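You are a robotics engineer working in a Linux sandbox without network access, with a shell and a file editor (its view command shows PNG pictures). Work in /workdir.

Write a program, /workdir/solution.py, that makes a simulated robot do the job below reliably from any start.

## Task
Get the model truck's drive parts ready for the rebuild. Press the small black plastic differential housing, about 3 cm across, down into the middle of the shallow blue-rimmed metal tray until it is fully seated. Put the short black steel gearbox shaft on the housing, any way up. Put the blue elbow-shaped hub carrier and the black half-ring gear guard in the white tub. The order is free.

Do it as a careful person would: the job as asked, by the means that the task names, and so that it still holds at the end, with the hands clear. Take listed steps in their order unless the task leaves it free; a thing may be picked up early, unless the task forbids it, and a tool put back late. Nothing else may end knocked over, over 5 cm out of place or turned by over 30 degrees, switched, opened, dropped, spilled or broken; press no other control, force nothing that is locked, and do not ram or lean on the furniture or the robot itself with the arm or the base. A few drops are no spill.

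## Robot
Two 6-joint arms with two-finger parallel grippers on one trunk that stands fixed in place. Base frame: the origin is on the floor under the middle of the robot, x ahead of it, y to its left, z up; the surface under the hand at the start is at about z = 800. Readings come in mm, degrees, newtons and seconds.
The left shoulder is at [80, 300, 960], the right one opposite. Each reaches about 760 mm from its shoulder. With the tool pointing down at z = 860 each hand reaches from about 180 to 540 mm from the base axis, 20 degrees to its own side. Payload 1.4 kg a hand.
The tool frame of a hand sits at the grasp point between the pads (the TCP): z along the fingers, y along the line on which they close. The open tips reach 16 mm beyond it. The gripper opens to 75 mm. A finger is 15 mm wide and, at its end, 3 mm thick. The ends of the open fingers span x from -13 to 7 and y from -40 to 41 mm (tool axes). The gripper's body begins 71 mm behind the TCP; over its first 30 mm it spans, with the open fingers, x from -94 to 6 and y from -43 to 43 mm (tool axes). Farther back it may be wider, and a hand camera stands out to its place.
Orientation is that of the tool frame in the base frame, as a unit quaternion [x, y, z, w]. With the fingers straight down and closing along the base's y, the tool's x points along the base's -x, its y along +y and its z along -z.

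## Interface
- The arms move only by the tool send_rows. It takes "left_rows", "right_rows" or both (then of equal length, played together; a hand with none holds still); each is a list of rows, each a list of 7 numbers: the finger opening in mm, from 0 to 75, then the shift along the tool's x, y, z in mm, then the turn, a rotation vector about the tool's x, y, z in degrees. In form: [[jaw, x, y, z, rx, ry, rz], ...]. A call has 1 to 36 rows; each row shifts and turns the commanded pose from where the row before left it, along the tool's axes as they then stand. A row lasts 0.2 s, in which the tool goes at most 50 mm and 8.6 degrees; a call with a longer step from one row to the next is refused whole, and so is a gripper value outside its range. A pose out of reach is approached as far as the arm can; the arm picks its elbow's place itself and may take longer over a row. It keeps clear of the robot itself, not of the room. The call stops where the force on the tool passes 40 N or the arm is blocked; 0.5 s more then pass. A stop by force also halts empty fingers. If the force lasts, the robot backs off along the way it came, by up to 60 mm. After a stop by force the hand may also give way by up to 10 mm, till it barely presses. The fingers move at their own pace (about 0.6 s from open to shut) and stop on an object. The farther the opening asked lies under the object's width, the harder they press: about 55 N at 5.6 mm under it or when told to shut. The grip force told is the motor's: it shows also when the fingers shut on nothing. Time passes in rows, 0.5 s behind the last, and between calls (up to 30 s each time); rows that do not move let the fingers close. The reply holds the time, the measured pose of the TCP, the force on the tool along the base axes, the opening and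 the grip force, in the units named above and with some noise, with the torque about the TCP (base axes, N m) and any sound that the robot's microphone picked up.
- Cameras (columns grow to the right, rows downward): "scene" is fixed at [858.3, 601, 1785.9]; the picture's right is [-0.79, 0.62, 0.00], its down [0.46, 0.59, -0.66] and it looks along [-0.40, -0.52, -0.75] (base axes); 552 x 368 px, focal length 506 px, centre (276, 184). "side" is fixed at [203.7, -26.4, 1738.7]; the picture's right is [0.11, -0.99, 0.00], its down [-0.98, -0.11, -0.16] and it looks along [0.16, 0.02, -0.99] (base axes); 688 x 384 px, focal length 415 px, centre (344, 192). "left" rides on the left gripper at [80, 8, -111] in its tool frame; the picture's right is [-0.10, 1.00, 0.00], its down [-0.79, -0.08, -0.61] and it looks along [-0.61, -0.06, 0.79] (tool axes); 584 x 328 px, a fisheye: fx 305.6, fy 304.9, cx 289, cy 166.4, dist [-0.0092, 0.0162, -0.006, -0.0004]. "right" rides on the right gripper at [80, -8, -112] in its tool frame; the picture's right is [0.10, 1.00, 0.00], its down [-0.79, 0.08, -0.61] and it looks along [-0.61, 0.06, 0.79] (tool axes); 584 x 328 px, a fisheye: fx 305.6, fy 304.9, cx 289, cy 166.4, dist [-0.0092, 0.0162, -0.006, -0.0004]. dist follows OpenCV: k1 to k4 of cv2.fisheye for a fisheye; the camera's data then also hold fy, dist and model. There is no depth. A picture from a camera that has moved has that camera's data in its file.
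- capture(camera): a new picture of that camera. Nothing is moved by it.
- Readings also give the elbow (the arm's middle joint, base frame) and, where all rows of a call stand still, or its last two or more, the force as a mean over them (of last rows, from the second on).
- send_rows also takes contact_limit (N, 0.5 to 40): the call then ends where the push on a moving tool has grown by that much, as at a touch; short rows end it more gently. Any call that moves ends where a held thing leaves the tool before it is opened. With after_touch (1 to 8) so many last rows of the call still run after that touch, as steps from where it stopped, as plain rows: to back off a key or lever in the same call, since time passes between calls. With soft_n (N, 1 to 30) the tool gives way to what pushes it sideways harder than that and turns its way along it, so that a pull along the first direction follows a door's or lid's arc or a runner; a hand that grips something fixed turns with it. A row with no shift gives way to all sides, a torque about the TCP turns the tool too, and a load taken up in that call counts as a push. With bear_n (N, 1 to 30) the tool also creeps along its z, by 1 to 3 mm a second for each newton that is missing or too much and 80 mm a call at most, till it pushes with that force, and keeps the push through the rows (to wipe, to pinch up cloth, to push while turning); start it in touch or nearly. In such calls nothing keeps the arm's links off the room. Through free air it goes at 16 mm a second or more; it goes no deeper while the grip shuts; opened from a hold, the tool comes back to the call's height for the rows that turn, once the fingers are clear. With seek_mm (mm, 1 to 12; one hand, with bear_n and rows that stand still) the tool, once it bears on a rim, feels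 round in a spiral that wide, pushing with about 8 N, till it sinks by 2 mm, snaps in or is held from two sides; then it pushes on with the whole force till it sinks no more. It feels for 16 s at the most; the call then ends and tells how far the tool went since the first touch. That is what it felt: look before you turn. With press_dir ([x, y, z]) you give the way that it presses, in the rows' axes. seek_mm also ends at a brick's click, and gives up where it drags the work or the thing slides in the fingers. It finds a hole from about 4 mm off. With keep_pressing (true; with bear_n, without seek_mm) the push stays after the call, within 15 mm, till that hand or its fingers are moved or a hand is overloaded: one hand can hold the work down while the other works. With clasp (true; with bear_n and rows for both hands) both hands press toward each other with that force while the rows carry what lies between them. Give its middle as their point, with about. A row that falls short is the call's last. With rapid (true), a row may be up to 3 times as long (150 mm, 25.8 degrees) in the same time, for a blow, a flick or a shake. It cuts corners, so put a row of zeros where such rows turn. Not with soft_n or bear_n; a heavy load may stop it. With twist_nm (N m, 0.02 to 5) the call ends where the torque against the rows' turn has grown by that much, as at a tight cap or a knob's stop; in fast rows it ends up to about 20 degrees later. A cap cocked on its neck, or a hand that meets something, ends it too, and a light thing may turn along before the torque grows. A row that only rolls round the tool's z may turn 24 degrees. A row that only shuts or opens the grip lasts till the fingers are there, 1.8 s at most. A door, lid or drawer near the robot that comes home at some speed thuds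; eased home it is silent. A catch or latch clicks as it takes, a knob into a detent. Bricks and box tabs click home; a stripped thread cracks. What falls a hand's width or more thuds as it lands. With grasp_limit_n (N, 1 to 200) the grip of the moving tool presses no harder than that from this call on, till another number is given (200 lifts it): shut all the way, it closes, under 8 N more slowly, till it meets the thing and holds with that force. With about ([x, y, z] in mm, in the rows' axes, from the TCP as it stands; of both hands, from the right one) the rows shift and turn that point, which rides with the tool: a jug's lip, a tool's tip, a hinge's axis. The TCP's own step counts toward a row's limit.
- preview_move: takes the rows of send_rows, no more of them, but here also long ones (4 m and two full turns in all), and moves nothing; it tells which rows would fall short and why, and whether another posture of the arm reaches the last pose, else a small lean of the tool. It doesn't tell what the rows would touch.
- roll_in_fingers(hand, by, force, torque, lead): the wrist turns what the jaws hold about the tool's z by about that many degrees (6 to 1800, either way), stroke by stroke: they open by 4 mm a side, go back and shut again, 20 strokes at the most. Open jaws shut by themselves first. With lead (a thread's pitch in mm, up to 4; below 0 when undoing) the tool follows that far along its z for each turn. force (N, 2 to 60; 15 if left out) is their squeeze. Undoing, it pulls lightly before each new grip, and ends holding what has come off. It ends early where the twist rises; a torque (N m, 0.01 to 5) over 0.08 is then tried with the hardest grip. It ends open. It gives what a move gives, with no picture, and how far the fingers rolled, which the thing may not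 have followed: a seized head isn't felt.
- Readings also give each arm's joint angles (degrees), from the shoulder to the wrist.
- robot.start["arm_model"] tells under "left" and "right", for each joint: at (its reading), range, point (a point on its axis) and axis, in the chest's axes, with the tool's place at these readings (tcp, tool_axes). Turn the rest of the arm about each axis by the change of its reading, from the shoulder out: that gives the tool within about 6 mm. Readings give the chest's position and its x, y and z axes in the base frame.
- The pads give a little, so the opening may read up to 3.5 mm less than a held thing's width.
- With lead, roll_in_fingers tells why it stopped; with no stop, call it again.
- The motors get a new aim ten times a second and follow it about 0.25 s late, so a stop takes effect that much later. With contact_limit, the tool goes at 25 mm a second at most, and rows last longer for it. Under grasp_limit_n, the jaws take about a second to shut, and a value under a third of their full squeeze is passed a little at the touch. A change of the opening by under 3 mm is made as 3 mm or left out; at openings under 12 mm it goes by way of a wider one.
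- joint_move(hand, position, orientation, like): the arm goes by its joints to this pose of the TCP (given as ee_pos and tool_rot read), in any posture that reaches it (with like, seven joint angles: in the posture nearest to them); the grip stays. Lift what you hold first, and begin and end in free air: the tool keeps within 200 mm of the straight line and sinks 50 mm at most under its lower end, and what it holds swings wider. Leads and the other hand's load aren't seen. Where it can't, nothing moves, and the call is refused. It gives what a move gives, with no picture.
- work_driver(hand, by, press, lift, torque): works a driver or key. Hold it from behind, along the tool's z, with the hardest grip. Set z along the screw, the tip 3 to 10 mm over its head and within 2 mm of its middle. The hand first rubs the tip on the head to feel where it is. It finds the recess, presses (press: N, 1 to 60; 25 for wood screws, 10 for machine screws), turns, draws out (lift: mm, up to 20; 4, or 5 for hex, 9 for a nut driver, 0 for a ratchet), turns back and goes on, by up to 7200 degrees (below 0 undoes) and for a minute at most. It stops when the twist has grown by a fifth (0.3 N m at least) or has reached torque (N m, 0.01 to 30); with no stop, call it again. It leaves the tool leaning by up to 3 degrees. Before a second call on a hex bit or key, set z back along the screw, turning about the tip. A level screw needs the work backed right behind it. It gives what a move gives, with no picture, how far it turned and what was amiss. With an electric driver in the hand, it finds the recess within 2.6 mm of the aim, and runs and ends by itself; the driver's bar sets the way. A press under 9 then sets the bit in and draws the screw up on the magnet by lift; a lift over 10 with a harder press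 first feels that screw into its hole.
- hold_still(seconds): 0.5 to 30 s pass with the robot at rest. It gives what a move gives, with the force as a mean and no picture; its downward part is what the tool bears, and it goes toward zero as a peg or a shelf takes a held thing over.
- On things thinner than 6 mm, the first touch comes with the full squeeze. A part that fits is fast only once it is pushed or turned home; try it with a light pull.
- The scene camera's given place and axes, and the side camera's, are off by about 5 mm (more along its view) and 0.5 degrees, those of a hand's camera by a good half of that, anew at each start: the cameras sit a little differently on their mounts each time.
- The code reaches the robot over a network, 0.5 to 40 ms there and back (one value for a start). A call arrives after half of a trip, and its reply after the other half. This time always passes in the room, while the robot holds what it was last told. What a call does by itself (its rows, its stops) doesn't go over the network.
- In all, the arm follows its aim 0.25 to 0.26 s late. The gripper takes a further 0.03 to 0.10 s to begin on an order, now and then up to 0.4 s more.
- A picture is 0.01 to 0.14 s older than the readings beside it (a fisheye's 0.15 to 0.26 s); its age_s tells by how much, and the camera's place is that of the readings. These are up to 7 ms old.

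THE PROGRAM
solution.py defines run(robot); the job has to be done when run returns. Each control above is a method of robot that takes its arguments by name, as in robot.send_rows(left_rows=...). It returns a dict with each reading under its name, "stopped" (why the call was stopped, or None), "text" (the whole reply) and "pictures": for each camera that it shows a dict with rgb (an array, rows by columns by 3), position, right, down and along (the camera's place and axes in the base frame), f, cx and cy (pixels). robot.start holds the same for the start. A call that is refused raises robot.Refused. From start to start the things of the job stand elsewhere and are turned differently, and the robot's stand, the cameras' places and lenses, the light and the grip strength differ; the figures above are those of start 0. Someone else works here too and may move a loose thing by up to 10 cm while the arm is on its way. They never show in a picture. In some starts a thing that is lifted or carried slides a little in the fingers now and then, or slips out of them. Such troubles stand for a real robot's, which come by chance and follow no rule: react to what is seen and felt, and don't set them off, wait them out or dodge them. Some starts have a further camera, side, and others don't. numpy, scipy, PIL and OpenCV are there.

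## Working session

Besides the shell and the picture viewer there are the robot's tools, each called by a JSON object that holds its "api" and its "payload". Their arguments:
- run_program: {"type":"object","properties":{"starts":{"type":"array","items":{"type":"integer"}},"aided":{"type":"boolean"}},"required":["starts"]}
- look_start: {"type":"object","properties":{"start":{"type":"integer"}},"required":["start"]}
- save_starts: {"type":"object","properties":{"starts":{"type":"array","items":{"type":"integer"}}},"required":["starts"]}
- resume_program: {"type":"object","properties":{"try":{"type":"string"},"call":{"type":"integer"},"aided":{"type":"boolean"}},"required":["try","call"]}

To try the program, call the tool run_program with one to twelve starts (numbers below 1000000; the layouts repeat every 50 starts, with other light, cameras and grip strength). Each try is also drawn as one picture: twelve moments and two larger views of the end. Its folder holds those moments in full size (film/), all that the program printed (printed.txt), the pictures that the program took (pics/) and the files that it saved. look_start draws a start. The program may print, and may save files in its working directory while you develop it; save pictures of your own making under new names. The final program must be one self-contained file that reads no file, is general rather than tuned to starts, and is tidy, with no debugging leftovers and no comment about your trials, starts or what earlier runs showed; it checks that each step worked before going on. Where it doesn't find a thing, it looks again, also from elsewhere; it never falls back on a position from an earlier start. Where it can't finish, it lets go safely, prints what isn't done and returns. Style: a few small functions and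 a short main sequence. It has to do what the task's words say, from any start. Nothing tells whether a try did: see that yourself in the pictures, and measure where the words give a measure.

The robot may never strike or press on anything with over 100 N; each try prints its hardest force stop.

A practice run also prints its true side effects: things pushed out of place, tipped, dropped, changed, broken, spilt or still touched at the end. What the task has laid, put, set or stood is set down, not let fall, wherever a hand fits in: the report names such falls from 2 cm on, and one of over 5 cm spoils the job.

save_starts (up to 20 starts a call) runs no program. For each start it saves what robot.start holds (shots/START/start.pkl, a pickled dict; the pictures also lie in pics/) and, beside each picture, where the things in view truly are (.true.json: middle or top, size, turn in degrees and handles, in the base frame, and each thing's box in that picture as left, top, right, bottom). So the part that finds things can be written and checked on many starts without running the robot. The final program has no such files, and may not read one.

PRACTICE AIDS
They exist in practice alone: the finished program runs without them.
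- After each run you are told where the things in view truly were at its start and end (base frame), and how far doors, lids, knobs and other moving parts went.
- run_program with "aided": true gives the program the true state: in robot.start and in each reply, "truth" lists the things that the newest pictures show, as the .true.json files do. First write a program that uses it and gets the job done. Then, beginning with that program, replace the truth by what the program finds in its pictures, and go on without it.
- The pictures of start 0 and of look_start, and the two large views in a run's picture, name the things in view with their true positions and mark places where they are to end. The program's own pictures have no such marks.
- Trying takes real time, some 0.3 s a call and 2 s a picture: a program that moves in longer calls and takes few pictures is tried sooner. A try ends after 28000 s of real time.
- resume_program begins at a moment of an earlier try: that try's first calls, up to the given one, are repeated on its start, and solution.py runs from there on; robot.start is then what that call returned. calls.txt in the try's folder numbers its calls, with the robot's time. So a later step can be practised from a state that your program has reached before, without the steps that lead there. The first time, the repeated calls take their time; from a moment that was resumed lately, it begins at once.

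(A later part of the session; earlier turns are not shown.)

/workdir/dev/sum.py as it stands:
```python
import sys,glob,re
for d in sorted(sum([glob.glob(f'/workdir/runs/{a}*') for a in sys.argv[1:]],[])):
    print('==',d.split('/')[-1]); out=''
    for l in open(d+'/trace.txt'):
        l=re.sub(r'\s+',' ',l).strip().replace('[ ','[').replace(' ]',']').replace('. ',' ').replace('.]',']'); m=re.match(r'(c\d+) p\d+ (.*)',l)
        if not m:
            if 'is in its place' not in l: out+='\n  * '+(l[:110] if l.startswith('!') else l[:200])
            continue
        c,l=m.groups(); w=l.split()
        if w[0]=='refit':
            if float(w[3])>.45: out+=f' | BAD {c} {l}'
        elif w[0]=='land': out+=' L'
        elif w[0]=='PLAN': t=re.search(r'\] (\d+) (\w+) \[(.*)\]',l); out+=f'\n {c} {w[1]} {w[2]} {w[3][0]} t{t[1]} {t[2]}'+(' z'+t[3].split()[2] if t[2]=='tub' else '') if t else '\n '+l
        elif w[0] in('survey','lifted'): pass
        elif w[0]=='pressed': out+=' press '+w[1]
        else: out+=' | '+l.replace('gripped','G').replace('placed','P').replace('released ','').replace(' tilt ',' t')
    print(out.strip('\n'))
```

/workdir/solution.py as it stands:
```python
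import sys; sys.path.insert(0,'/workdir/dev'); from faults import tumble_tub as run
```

{"api": "run_program", "payload": {"starts": [36,38,50,65], "aided": true}}

```text
start 36: the program ran to its end; ended at 468 s after 217 calls; force stops 0; side effects: none; picture: runs/044_start36/film.png
truly, at the start (base frame, mm): differential housing middle [314.0, 72.0, 806.0], turned 145.0 degrees; blue parts tray top [534.0, 55.0, 802.0], turned 116.0 degrees; gearbox shaft middle [298.0, -39.0, 805.0], turned -10.0 degrees; blue hub carrier middle [417.0, 26.0, 808.0], turned -29.0 degrees; screw tub middle [493.0, -81.0, 834.0], turned -106.0 degrees; gear guard middle [461.0, 162.0, 810.0], turned -28.0 degrees; 8 mm socket screw middle [515.0, 324.0, 804.0], turned -90.0 degrees; swollen battery pack middle [525.0, -300.0, 815.0], turned -85.0 degrees; wire offcut middle [530.0, 265.0, 804.0], turned -90.0 degrees; front right wheel hub middle [517.0, 409.0, 854.0], turned to 0.0 degrees (shut 0.0, open 360.0); outer pack socket middle [576.0, 308.0, 806.0], turned -16.0 degrees; wire offcut middle [570.0, 246.0, 804.0], turned -90.0 degrees; black battery lead middle [593.0, 386.0, 852.0]; red battery lead middle [599.0, 384.0, 853.0]; slanted shim middle [625.0, 360.0, 804.0], turned -108.0 degrees; wire offcut middle [512.0, 511.0, 804.0], turned -90.0 degrees
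truly, at the end (base frame, mm): differential housing middle [314.0, 72.0, 806.0], turned 145.0 degrees; blue parts tray top [534.0, 55.0, 802.0], turned 116.0 degrees; gearbox shaft middle [298.0, -39.0, 805.0], turned -10.0 degrees; blue hub carrier middle [490.0, -61.0, 816.0], turned 99.0 degrees; screw tub middle [493.0, -81.0, 834.0], turned -106.0 degrees; gear guard middle [514.0, -90.0, 813.0], turned -48.0 degrees; front right wheel hub middle [517.0, 409.0, 854.0], turned to 0.0 degrees (shut 0.0, open 360.0); swollen battery pack middle [525.0, -300.0, 815.0], turned -85.0 degrees; black battery lead middle [593.0, 386.0, 852.0]; red battery lead middle [599.0, 384.0, 853.0]; black power lead middle [594.0, 484.0, 873.0]; red power lead middle [599.0, 477.0, 877.0]; front outer door latch middle [592.0, 497.0, 869.0], turned to 0.0 degrees (shut 0.0, open 90.0); outer pack socket middle [576.0, 308.0, 806.0], turned -16.0 degrees; red power lead middle [607.0, 506.0, 884.0]; black power lead middle [603.0, 516.0, 876.0]
truly, parts that move: front right wheel hub turns from 0 (shut) to 360 (open) degrees: 0 at the start, 0 to 0 on the way, 0 at the end; steering wheel turns from -35 (shut) to 35 (open) degrees: -0 at the start, -0 to -0 on the way, -0 at the end; transmitter power switch slides from 0 (shut) to 8 (open) mm: 0 at the start, 0 to 0 on the way, 0 at the end; front outer door latch turns from 0 (shut) to 90 (open) degrees: 0 at the start, 0 to 0 on the way, 0 at the end; outer battery door turns from 0 (shut) to 90 (open) degrees: 90 at the start, 90 to 90 on the way, 90 at the end; throttle trigger slides from 0 (shut) to 12 (open) mm: -0 at the start, -0 to -0 on the way, -0 at the end

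start 38: the program ran to its end; ended at 657 s after 283 calls; force stops 0; side effects: none; picture: runs/044_start38/film.png
truly, at the start (base frame, mm): differential housing middle [402.0, 193.0, 806.0], turned 22.0 degrees; blue parts tray top [556.0, 4.0, 802.0], turned -71.0 degrees; gearbox shaft middle [336.0, -75.0, 805.0], turned 166.0 degrees; blue hub carrier middle [342.0, 133.0, 808.0], turned -120.0 degrees; screw tub middle [480.0, -150.0, 834.0], turned -90.0 degrees; gear guard middle [464.0, 111.0, 810.0], turned 107.0 degrees; swollen battery pack middle [525.0, -300.0, 815.0], turned -85.0 degrees; 8 mm socket screw middle [515.0, 324.0, 804.0], turned -90.0 degrees; wire offcut middle [530.0, 265.0, 804.0], turned -90.0 degrees; front right wheel hub middle [517.0, 409.0, 854.0], turned to 0.0 degrees (shut 0.0, open 360.0); outer pack socket middle [576.0, 308.0, 806.0], turned -16.0 degrees; wire offcut middle [570.0, 246.0, 804.0], turned -90.0 degrees; balance plug middle [558.0, 438.0, 847.0], turned -90.0 degrees; black battery lead middle [593.0, 386.0, 852.0]; red battery lead middle [599.0, 384.0, 853.0]; slanted shim middle [625.0, 360.0, 804.0], turned -108.0 degrees
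truly, at the end (base frame, mm): differential housing middle [402.0, 193.0, 806.0], turned 22.0 degrees; blue parts tray top [556.0, 4.0, 802.0], turned -71.0 degrees; gearbox shaft middle [336.0, -75.0, 805.0], turned 166.0 degrees; blue hub carrier middle [522.0, -74.0, 813.0], turned -9.0 degrees; screw tub middle [527.0, -83.0, 834.0], turned -90.0 degrees; gear guard middle [545.0, -94.0, 813.0], turned 34.0 degrees; front right wheel hub middle [517.0, 409.0, 854.0], turned to 0.0 degrees (shut 0.0, open 360.0); swollen battery pack middle [525.0, -300.0, 815.0], turned -85.0 degrees; balance plug middle [558.0, 438.0, 847.0], turned -90.0 degrees; black battery lead middle [593.0, 386.0, 852.0]; red battery lead middle [599.0, 384.0, 853.0]; black power lead middle [594.0, 484.0, 873.0]; red power lead middle [599.0, 477.0, 877.0]; outer pack socket middle [576.0, 308.0, 806.0], turned -16.0 degrees; red power lead middle [607.0, 506.0, 884.0]; black power lead middle [603.0, 516.0, 876.0]
truly, parts that move: front right wheel hub turns from 0 (shut) to 360 (open) degrees: 0 at the start, 0 to 0 on the way, 0 at the end; steering wheel turns from -35 (shut) to 35 (open) degrees: -0 at the start, -0 to -0 on the way, -0 at the end; outer battery door turns from 0 (shut) to 90 (open) degrees: 90 at the start, 90 to 90 on the way, 90 at the end; transmitter power switch slides from 0 (shut) to 8 (open) mm: 0 at the start, 0 to 0 on the way, 0 at the end; throttle trigger slides from 0 (shut) to 12 (open) mm: -0 at the start, -0 to -0 on the way, -0 at the end; front outer door latch turns from 0 (shut) to 90 (open) degrees: 0 at the start, 0 to 0 on the way, 0 at the end

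start 50: the program ran to its end; ended at 388 s after 172 calls; force stops 0; side effects: none; picture: runs/044_start50/film.png
truly, at the start (base frame, mm): differential housing middle [308.0, 60.0, 806.0], turned -121.0 degrees; blue parts tray top [520.0, 27.0, 802.0], turned -20.0 degrees; gearbox shaft middle [403.0, 73.0, 805.0], turned 139.0 degrees; blue hub carrier middle [429.0, -18.0, 808.0], turned -157.0 degrees; screw tub middle [581.0, -79.0, 834.0], turned 176.0 degrees; gear guard middle [534.0, 135.0, 810.0], turned 102.0 degrees; 8 mm socket screw middle [565.0, 324.0, 804.0], turned -90.0 degrees; swollen battery pack middle [575.0, -300.0, 815.0], turned -85.0 degrees; wire offcut middle [580.0, 265.0, 804.0], turned -90.0 degrees; outer pack socket middle [626.0, 308.0, 806.0], turned -16.0 degrees; wire offcut middle [620.0, 246.0, 804.0], turned -90.0 degrees; black battery lead middle [643.0, 386.0, 852.0]; red battery lead middle [649.0, 384.0, 853.0]; wire offcut middle [562.0, 511.0, 804.0], turned -90.0 degrees; slanted shim middle [675.0, 360.0, 804.0], turned -108.0 degrees; wide wedge shim middle [681.0, 343.0, 804.0], turned -90.0 degrees
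truly, at the end (base frame, mm): differential housing middle [308.0, 60.0, 806.0], turned -121.0 degrees; blue parts tray top [520.0, 27.0, 802.0], turned -20.0 degrees; gearbox shaft middle [403.0, 73.0, 805.0], turned 139.0 degrees; blue hub carrier middle [585.0, -49.0, 812.0], turned 155.0 degrees; screw tub middle [582.0, -78.0, 834.0], turned 175.0 degrees; gear guard middle [596.0, -76.0, 822.0], turned 14.0 degrees; swollen battery pack middle [575.0, -300.0, 815.0], turned -85.0 degrees; black battery lead middle [643.0, 386.0, 852.0]; red battery lead middle [649.0, 384.0, 853.0]; black power lead middle [644.0, 484.0, 873.0]; outer pack socket middle [626.0, 308.0, 806.0], turned -16.0 degrees; red power lead middle [649.0, 477.0, 877.0]; wire offcut middle [620.0, 246.0, 804.0], turned -90.0 degrees; outer battery door middle [616.0, 557.0, 818.0], turned to 90.0 degrees (shut 0.0, open 90.0); red power lead middle [657.0, 506.0, 884.0]; black power lead middle [653.0, 516.0, 876.0]
truly, parts that move: front right wheel hub turns from 0 (shut) to 360 (open) degrees: 0 at the start, 0 to 0 on the way, 0 at the end; steering wheel turns from -35 (shut) to 35 (open) degrees: -0 at the start, -0 to -0 on the way, -0 at the end; transmitter power switch slides from 0 (shut) to 8 (open) mm: 0 at the start, 0 to 0 on the way, 0 at the end; throttle trigger slides from 0 (shut) to 12 (open) mm: -0 at the start, -0 to -0 on the way, -0 at the end; outer battery door turns from 0 (shut) to 90 (open) degrees: 90 at the start, 90 to 90 on the way, 90 at the end; front outer door latch turns from 0 (shut) to 90 (open) degrees: 0 at the start, 0 to 0 on the way, 0 at the end

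start 65: the program ran to its end; ended at 500 s after 216 calls; force stops 0; side effects: none; picture: runs/044_start65/film.png
truly, at the start (base frame, mm): differential housing middle [449.0, 62.0, 806.0], turned 168.0 degrees; blue parts tray top [564.0, 121.0, 802.0], turned -84.0 degrees; gearbox shaft middle [299.0, -130.0, 805.0], turned -145.0 degrees; blue hub carrier middle [302.0, -67.0, 808.0], turned 169.0 degrees; screw tub middle [505.0, -82.0, 834.0], turned -53.0 degrees; gear guard middle [471.0, 196.0, 810.0], turned 111.0 degrees; swollen battery pack middle [525.0, -250.0, 815.0], turned -85.0 degrees; wire offcut middle [530.0, 315.0, 804.0], turned -90.0 degrees; 8 mm socket screw middle [515.0, 374.0, 804.0], turned -90.0 degrees; wire offcut middle [570.0, 296.0, 804.0], turned -90.0 degrees; front right wheel hub middle [517.0, 459.0, 854.0], turned to 0.0 degrees (shut 0.0, open 360.0); outer pack socket middle [576.0, 358.0, 806.0], turned -16.0 degrees; black battery lead middle [593.0, 436.0, 852.0]; red battery lead middle [599.0, 434.0, 853.0]; balance plug middle [558.0, 488.0, 847.0], turned -90.0 degrees; blue parts tray middle [567.0, 123.0, 806.0], turned -64.0 degrees
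truly, at the end (base frame, mm): differential housing middle [449.0, 62.0, 806.0], turned 168.0 degrees; blue parts tray top [564.0, 121.0, 802.0], turned -84.0 degrees; gearbox shaft middle [299.0, -130.0, 805.0], turned -145.0 degrees; blue hub carrier middle [485.0, -99.0, 812.0], turned -148.0 degrees; screw tub middle [503.0, -85.0, 834.0], turned -54.0 degrees; gear guard middle [522.0, -78.0, 813.0], turned 99.0 degrees; swollen battery pack middle [525.0, -250.0, 815.0], turned -85.0 degrees; black battery lead middle [593.0, 436.0, 852.0]; red battery lead middle [599.0, 434.0, 853.0]; slanted shim middle [625.0, 410.0, 804.0], turned -108.0 degrees; wide wedge shim middle [631.0, 393.0, 804.0], turned -90.0 degrees; narrow pointed shim middle [635.0, 439.0, 804.0], turned -90.0 degrees; open tin of tip tinner middle [645.0, -265.0, 805.0], turned -90.0 degrees; blue parts tray middle [567.0, 123.0, 806.0], turned -64.0 degrees; inner pack socket middle [712.0, 434.0, 896.0], turned -38.0 degrees; heat-shrink sleeve middle [704.0, 296.0, 805.0], turned -86.0 degrees
truly, parts that move: front right wheel hub turns from 0 (shut) to 360 (open) degrees: 0 at the start, 0 to 0 on the way, 0 at the end; steering wheel turns from -35 (shut) to 35 (open) degrees: -0 at the start, -0 to -0 on the way, -0 at the end; transmitter power switch slides from 0 (shut) to 8 (open) mm: 0 at the start, 0 to 0 on the way, 0 at the end; throttle trigger slides from 0 (shut) to 12 (open) mm: -0 at the start, -0 to -0 on the way, -0 at the end; outer battery door turns from 0 (shut) to 90 (open) degrees: 90 at the start, 90 to 90 on the way, 90 at the end
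```

```bash
cd /workdir && python dev/sum.py 044 | cut -c1-330
```

```text
== 044_start36
 c50 guard 2.7 l t34 tub z6 L | G b102 5.7 [-1.4 -2.3] [-1.1 0 -0.6 -7] t0
  * FAULT dropped guard | search guard 0.08 [421.5 134.5 800 353.5] err [-2.5 -0.5 0 1.5] t0
 c69 guard 1.5 r t27 tub z6 L | G b42 5.2 [-0.4 -1.8] [1.7 -1.3 -0.9 3.7] t6
  * FAULT dropped guard | search guard 0.07 [419 130.1 800 739.5] err [-1 0.1 -0 0.5] t0
 c89 guard 1.8 r t27 tub z6 L | G b45 5.2 [1.2 -1.8] [2.2 -1.1 -0.8 -5.6] t1
  * FAULT dropped guard | search guard 0.08 [406.2 105 800 716.3] err [-1.8 -0 0 0.3] t0
 c108 guard 1.2 r t20 tub z6 L | G b43 5.7 [2 -1.7] [2.6 -0.6 -0.9 8.9] t1
 c119 guard 0.6 r t20 tub z6 L | P b61 5.7 [2.7 0.8 0.2 8.5] t1 | guard rel [2.9 22.7 4 58] t0.0 | in tub guard 3367.041
 c135 carrier 5.4 r t27 tub z12 L | G b73 25.5 [0.5 -2.4] [3.3 -0.5 0.6 0.4] t0
  * FAULT dropped carrier | search carrier 0.07 [431.6 17.2 800 5.7] err [-0.4 -0.8 -0 -1.3] t0
 c154 carrier 6.1 r t27 tub z12 L | G b71 30.7 [-0.1 -1.5] [0.2 0.1 1.5 0.6] t0
  * FAULT dropped carrier | search carrier 0.08 [419.5 15 800 43] err [-0.5 0 -0 -1] t0
 c172 carrier 6.2 r t27 tub z12 L | G b80 30.4 [-2.5 -1.5] [-0.4 -0 1.2 1.2] t0
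  * FAULT dropped carrier | search carrier 0.08 [414.6 22.7 800 402.5] err [-0.4 -0.3 -0 -1.5] t0
 c190 carrier 5.9 r t27 tub z12 L | G b80 30.7 [-1.1 -1.2] [0.2 -0.5 1.3 -0.3] t0
 c200 carrier 5.6 r t27 tub z12 L | P b48 30.4 [-1.4 -0.3 1.8 0.1] t1 | carrier rel [-18.4 -8.4 0 -155] t18.0 | in tub carrier 765.8716
  * calls 217 pics 68 t 468.3 real 696
== 044_start38
 | search tub 0.30 None | search tub 0.30 None | search tub 0.30 None | search tub 0.16 [526 -82.8 800 -13.1] err [0 0.2 0 0] t0
 c59 guard 2.1 r t27 tub z6 L | G b41 4.3 [-0 -3.5] [2.2 -2.2 0 2] t0
  * FAULT dropped guard | search guard 0.10 [468.2 105.7 800 464.7] err [-1.8 -1.3 0 0.7] t0
 c79 guard 2.1 r t27 tub z6 L | G b40 4.3 [-1.4 -4] [2 -2.6 -0.2 1.9] t0
  * FAULT dropped guard | search guard 0.09 [481.3 101.4 800 63.9] err [-1.7 -1.6 0 0.9] t0
 c98 guard 2.3 r t27 tub z6 L | G b38 6.5 [1 -3.8] [2.1 -1.3 0.5 -3.9] t0
  * FAULT dropped guard | search guard 0.09 [478.5 101 800 430.6] err [-1.5 -1 -0 0.6] t0
 c117 guard 2.5 r t27 tub z6 L | G b39 5.1 [-1.1 -3.1] [3.5 -0.2 -0.7 -7] t1
 c128 guard 1.5 r t27 tub z6 L | P b66 5.1 [5.1 2.4 -3.2 -6.6] t5 | guard rel [10 18 4 124] t0.0 | in tub guard 3718.0703
 c144 carrier 4.5 r t34 tub z12 L | G b81 30.5 [0.7 -1.2] [2 -2.2 0.5 0.7] t0
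  * FAULT dropped carrier | search carrier 0.08 [331.1 128 800 235.1] err [-3.9 0 0 0.1] t0
 c163 carrier 5.2 r t34 tub z12 L | G b84 30.5 [1 -1.8] [2.5 -2.8 0.5 0.9] t0
  * FAULT dropped carrier | search carrier 0.08 [320.9 117.3 800 217.3] err [-4.1 0.3 -0 0.3] t0
 c181 carrier 5.3 r t0 tub z12 L | G b36 25.4 [0.2 -3.6] [-2 -2.1 0.1 -2.2] t0
  * FAULT dropped carrier | search carrier 0.30 None | search carrier 0.30 None | search carrier 0.27 [280.3 252.3 800 304.6] err [-1.7 -0.7 1 -104.4] t178
 c217 carrier 7.9 l t0 None
  * TUMBLED carrier 178.0 L | G b117 25.9 [-0.3 -2.9] [-1.2 2.9 -1.6 106.2] t178
 c227 carrier 7.7 l t0 None L | P b73 25.9 [-3.6 4.6 -0.5 106] t179 | carrier rel [-102 -161 -1 61] t178.0
 c233 carrier 4.0 r t0 tub z12 L L L L L | G b68 0.0 [0.3 9.2] [-6.1 -22.3 -0.3 108] t180
  * missed the carrier | search carrier 0.18 [374.6 20 800 308.6 -103.3 19] err [2.6 -0 1 21.6] t178
 c255 carrier 4.2 r t10 tub z12 L | G b68 30.0 [-0.8 -2.4] [1.4 -5.7 0.1 -5] t178
 c265 carrier 4.6 r t10 tub z12 L | P b42 30.0 [1.6 -6.3 3.1 -5.5] t179 | carrier rel [-9 -5 1 81] t172.0 | in tub carrier 1246.8966
  * calls 283 pics 87 t 656.7 real 943
== 044_start50
 c50 guard 5.4 l t20 None L | G b61 5.0 [2.9 1.5] [5.4 2 -0.4 -18.3] t0
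  * FAULT dropped guard | search guard 0.09 [562.2 114.7 800 430.4 -100.2 13.9] err [2.2 -3.3 10 -0.6] t98
 c69 guard 6.4 r t45 tub z12
  * TUMBLED guard 98.0 | BAD c75 refit guard s 0.59 err [-0.5 -8.6 10.9 -0.7] tilt 98 L | G b42 18.9 [-4.2 -8.9] [8.5 5.5 -8.9 -14.3] t91
 c81 guard 7.4 r t45 None L | P b119 18.9 [8.1 5.4 -10.6 -14.1] t92 | guard rel [252.8 -31.4 -10 -90] t98.0 | search guard 0.13 [334.1 -32.9 800 448.7 -97 8.8] err [3.1 -2.9 10 2.7] t98
 c92 guard 2.6 r t27 tub z6 L | G b105 17.8 [0.7 -1] [4.6 4.5 -8.1 6.5] t91
 c102 guard 2.0 r t27 tub z6 L | P b40 17.8 [4.6 7.3 -6 5.9] t91 | guard rel [-8.6 -5.6 -6 -152] t98.0 | in tub guard 1248.6987
 c118 carrier 10.2 r t34 tub z12 | BAD c122 refit carrier s 1.37 err [54 17.4 -1 7.3] tilt 0
  * the carrier is not where it was | search carrier 0.16 [344.9 -43.1 800 206.1] err [-3.1 0.9 -0 0.1] t0
 c127 carrier 10.4 r t20 tub z25 L | G b92 25.4 [-0 -2.1] [-0.8 -2.4 0.6 -2.3] t0
  * FAULT dropped carrier | search carrier 0.15 [319.3 -40.4 800 639 -88.3 34.6] err [5.3 -4.4 11 5] t90
 c145 carrier 8.7 r t27 tub z25
  * TUMBLED carrier 90.0 L | G b113 16.6 [-0.2 0.3] [6.7 7.1 -11.2 -30.4] t90
 c155 carrier 8.0 r t27 tub z25 L | P b33 16.6 [6.5 8.9 -9.7 -29.6] t90 | carrier rel [-0.5 -29.2 3 -20] t178.0 | in tub carrier 1048.1483
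  * calls 172 pics 56 t 387.7 real 610
== 044_start65
 c50 guard 2.8 l t27 tub z6 L | G b90 3.1 [-0.1 -1.2] [2.9 -1 0 -3.3] t0
  * FAULT dropped guard | search guard 0.07 [461.3 191.8 800 136.7] err [-1.7 -0.2 0 -0.3] t0
 c69 guard 2.9 l t27 tub z6 L | G b82 3.1 [-0.7 -0.3] [0.9 -1.3 0.8 -3.2] t1
  * FAULT dropped guard | search guard 0.08 [448.1 187.9 800 511.9] err [-0.9 -0.1 0 -0.1] t0
 c87 guard 3.0 l t27 tub z6 L | G b80 3.1 [0.2 -1] [2.2 -2.2 -0.2 -2.5] t1
  * FAULT dropped guard | search guard 0.08 [438.4 195.1 800 165.4] err [-1.6 0.1 0 -0.6] t0
 c105 guard 3.1 l t34 tub z6 L | G b101 5.3 [1.1 -1.4] [4.3 -1.2 -0.8 -3.5] t1
 c115 guard 2.3 l t34 tub z6 L | P b43 5.3 [3.7 1.3 -1.3 -3.6] t2 | guard rel [5.8 19.4 4 152] t0.0 | in tub guard 2592.099
 c131 carrier 4.6 r t10 tub z12 L | G b103 25.4 [-0.1 -0.2] [-1.7 -2.1 0 -0.1] t0
  * FAULT dropped carrier | search carrier 0.08 [356.7 -57.5 800 393.8] err [0.7 -0.5 0 -2.2] t0
 c149 carrier 3.6 r t10 tub z12 L | G b89 30.7 [-0.6 -0.7] [1.3 0.1 0.5 2.2] t0
  * FAULT dropped carrier | search carrier 0.07 [387.8 -53.6 800 337.6] err [-1.2 -0.6 0 -0.4] t0
 c167 carrier 3.6 r t10 tub z12 L | G b80 31.0 [-0.2 -2.3] [-0.1 1.8 0.2 -0.5] t0
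  * FAULT dropped carrier | search carrier 0.17 [395 -80.9 800 230.5 -83.4 32.2] err [1 -8.9 11 7.5] t90
 c185 carrier 4.8 r t20 tub z12
  * TUMBLED carrier 90.0 L | G b96 16.4 [0.4 -1.4] [9.6 7.7 -10.9 -17.9] t91
 c195 carrier 4.4 r t20 tub z12 L L L L L | P b64 16.4 [8.8 6.7 -7.7 -17] t91 | carrier rel [0.7 -22.8 3 -94] t178.0 | in tub carrier 1107.4092
  * calls 216 pics 68 t 500.0 real 790
```

```bash
cd /workdir; wc -l src/*.py; cat dev/use.sh; ls
```

```text
  148 src/a_base.py
  228 src/b_arm.py
  334 src/c_see.py
  163 src/d_plan.py
  348 src/e_job.py
 1221 total
#!/bin/bash
# use.sh [module function]: makes solution.py a dev wrapper
m=${1:-wrap}; f=${2:-run}
echo "import sys; sys.path.insert(0,'/workdir/dev'); from $m import $f as run" > /workdir/solution.py
dev
lib_dev.py
pics
runs
shots
solution.py
src
start0
v
```

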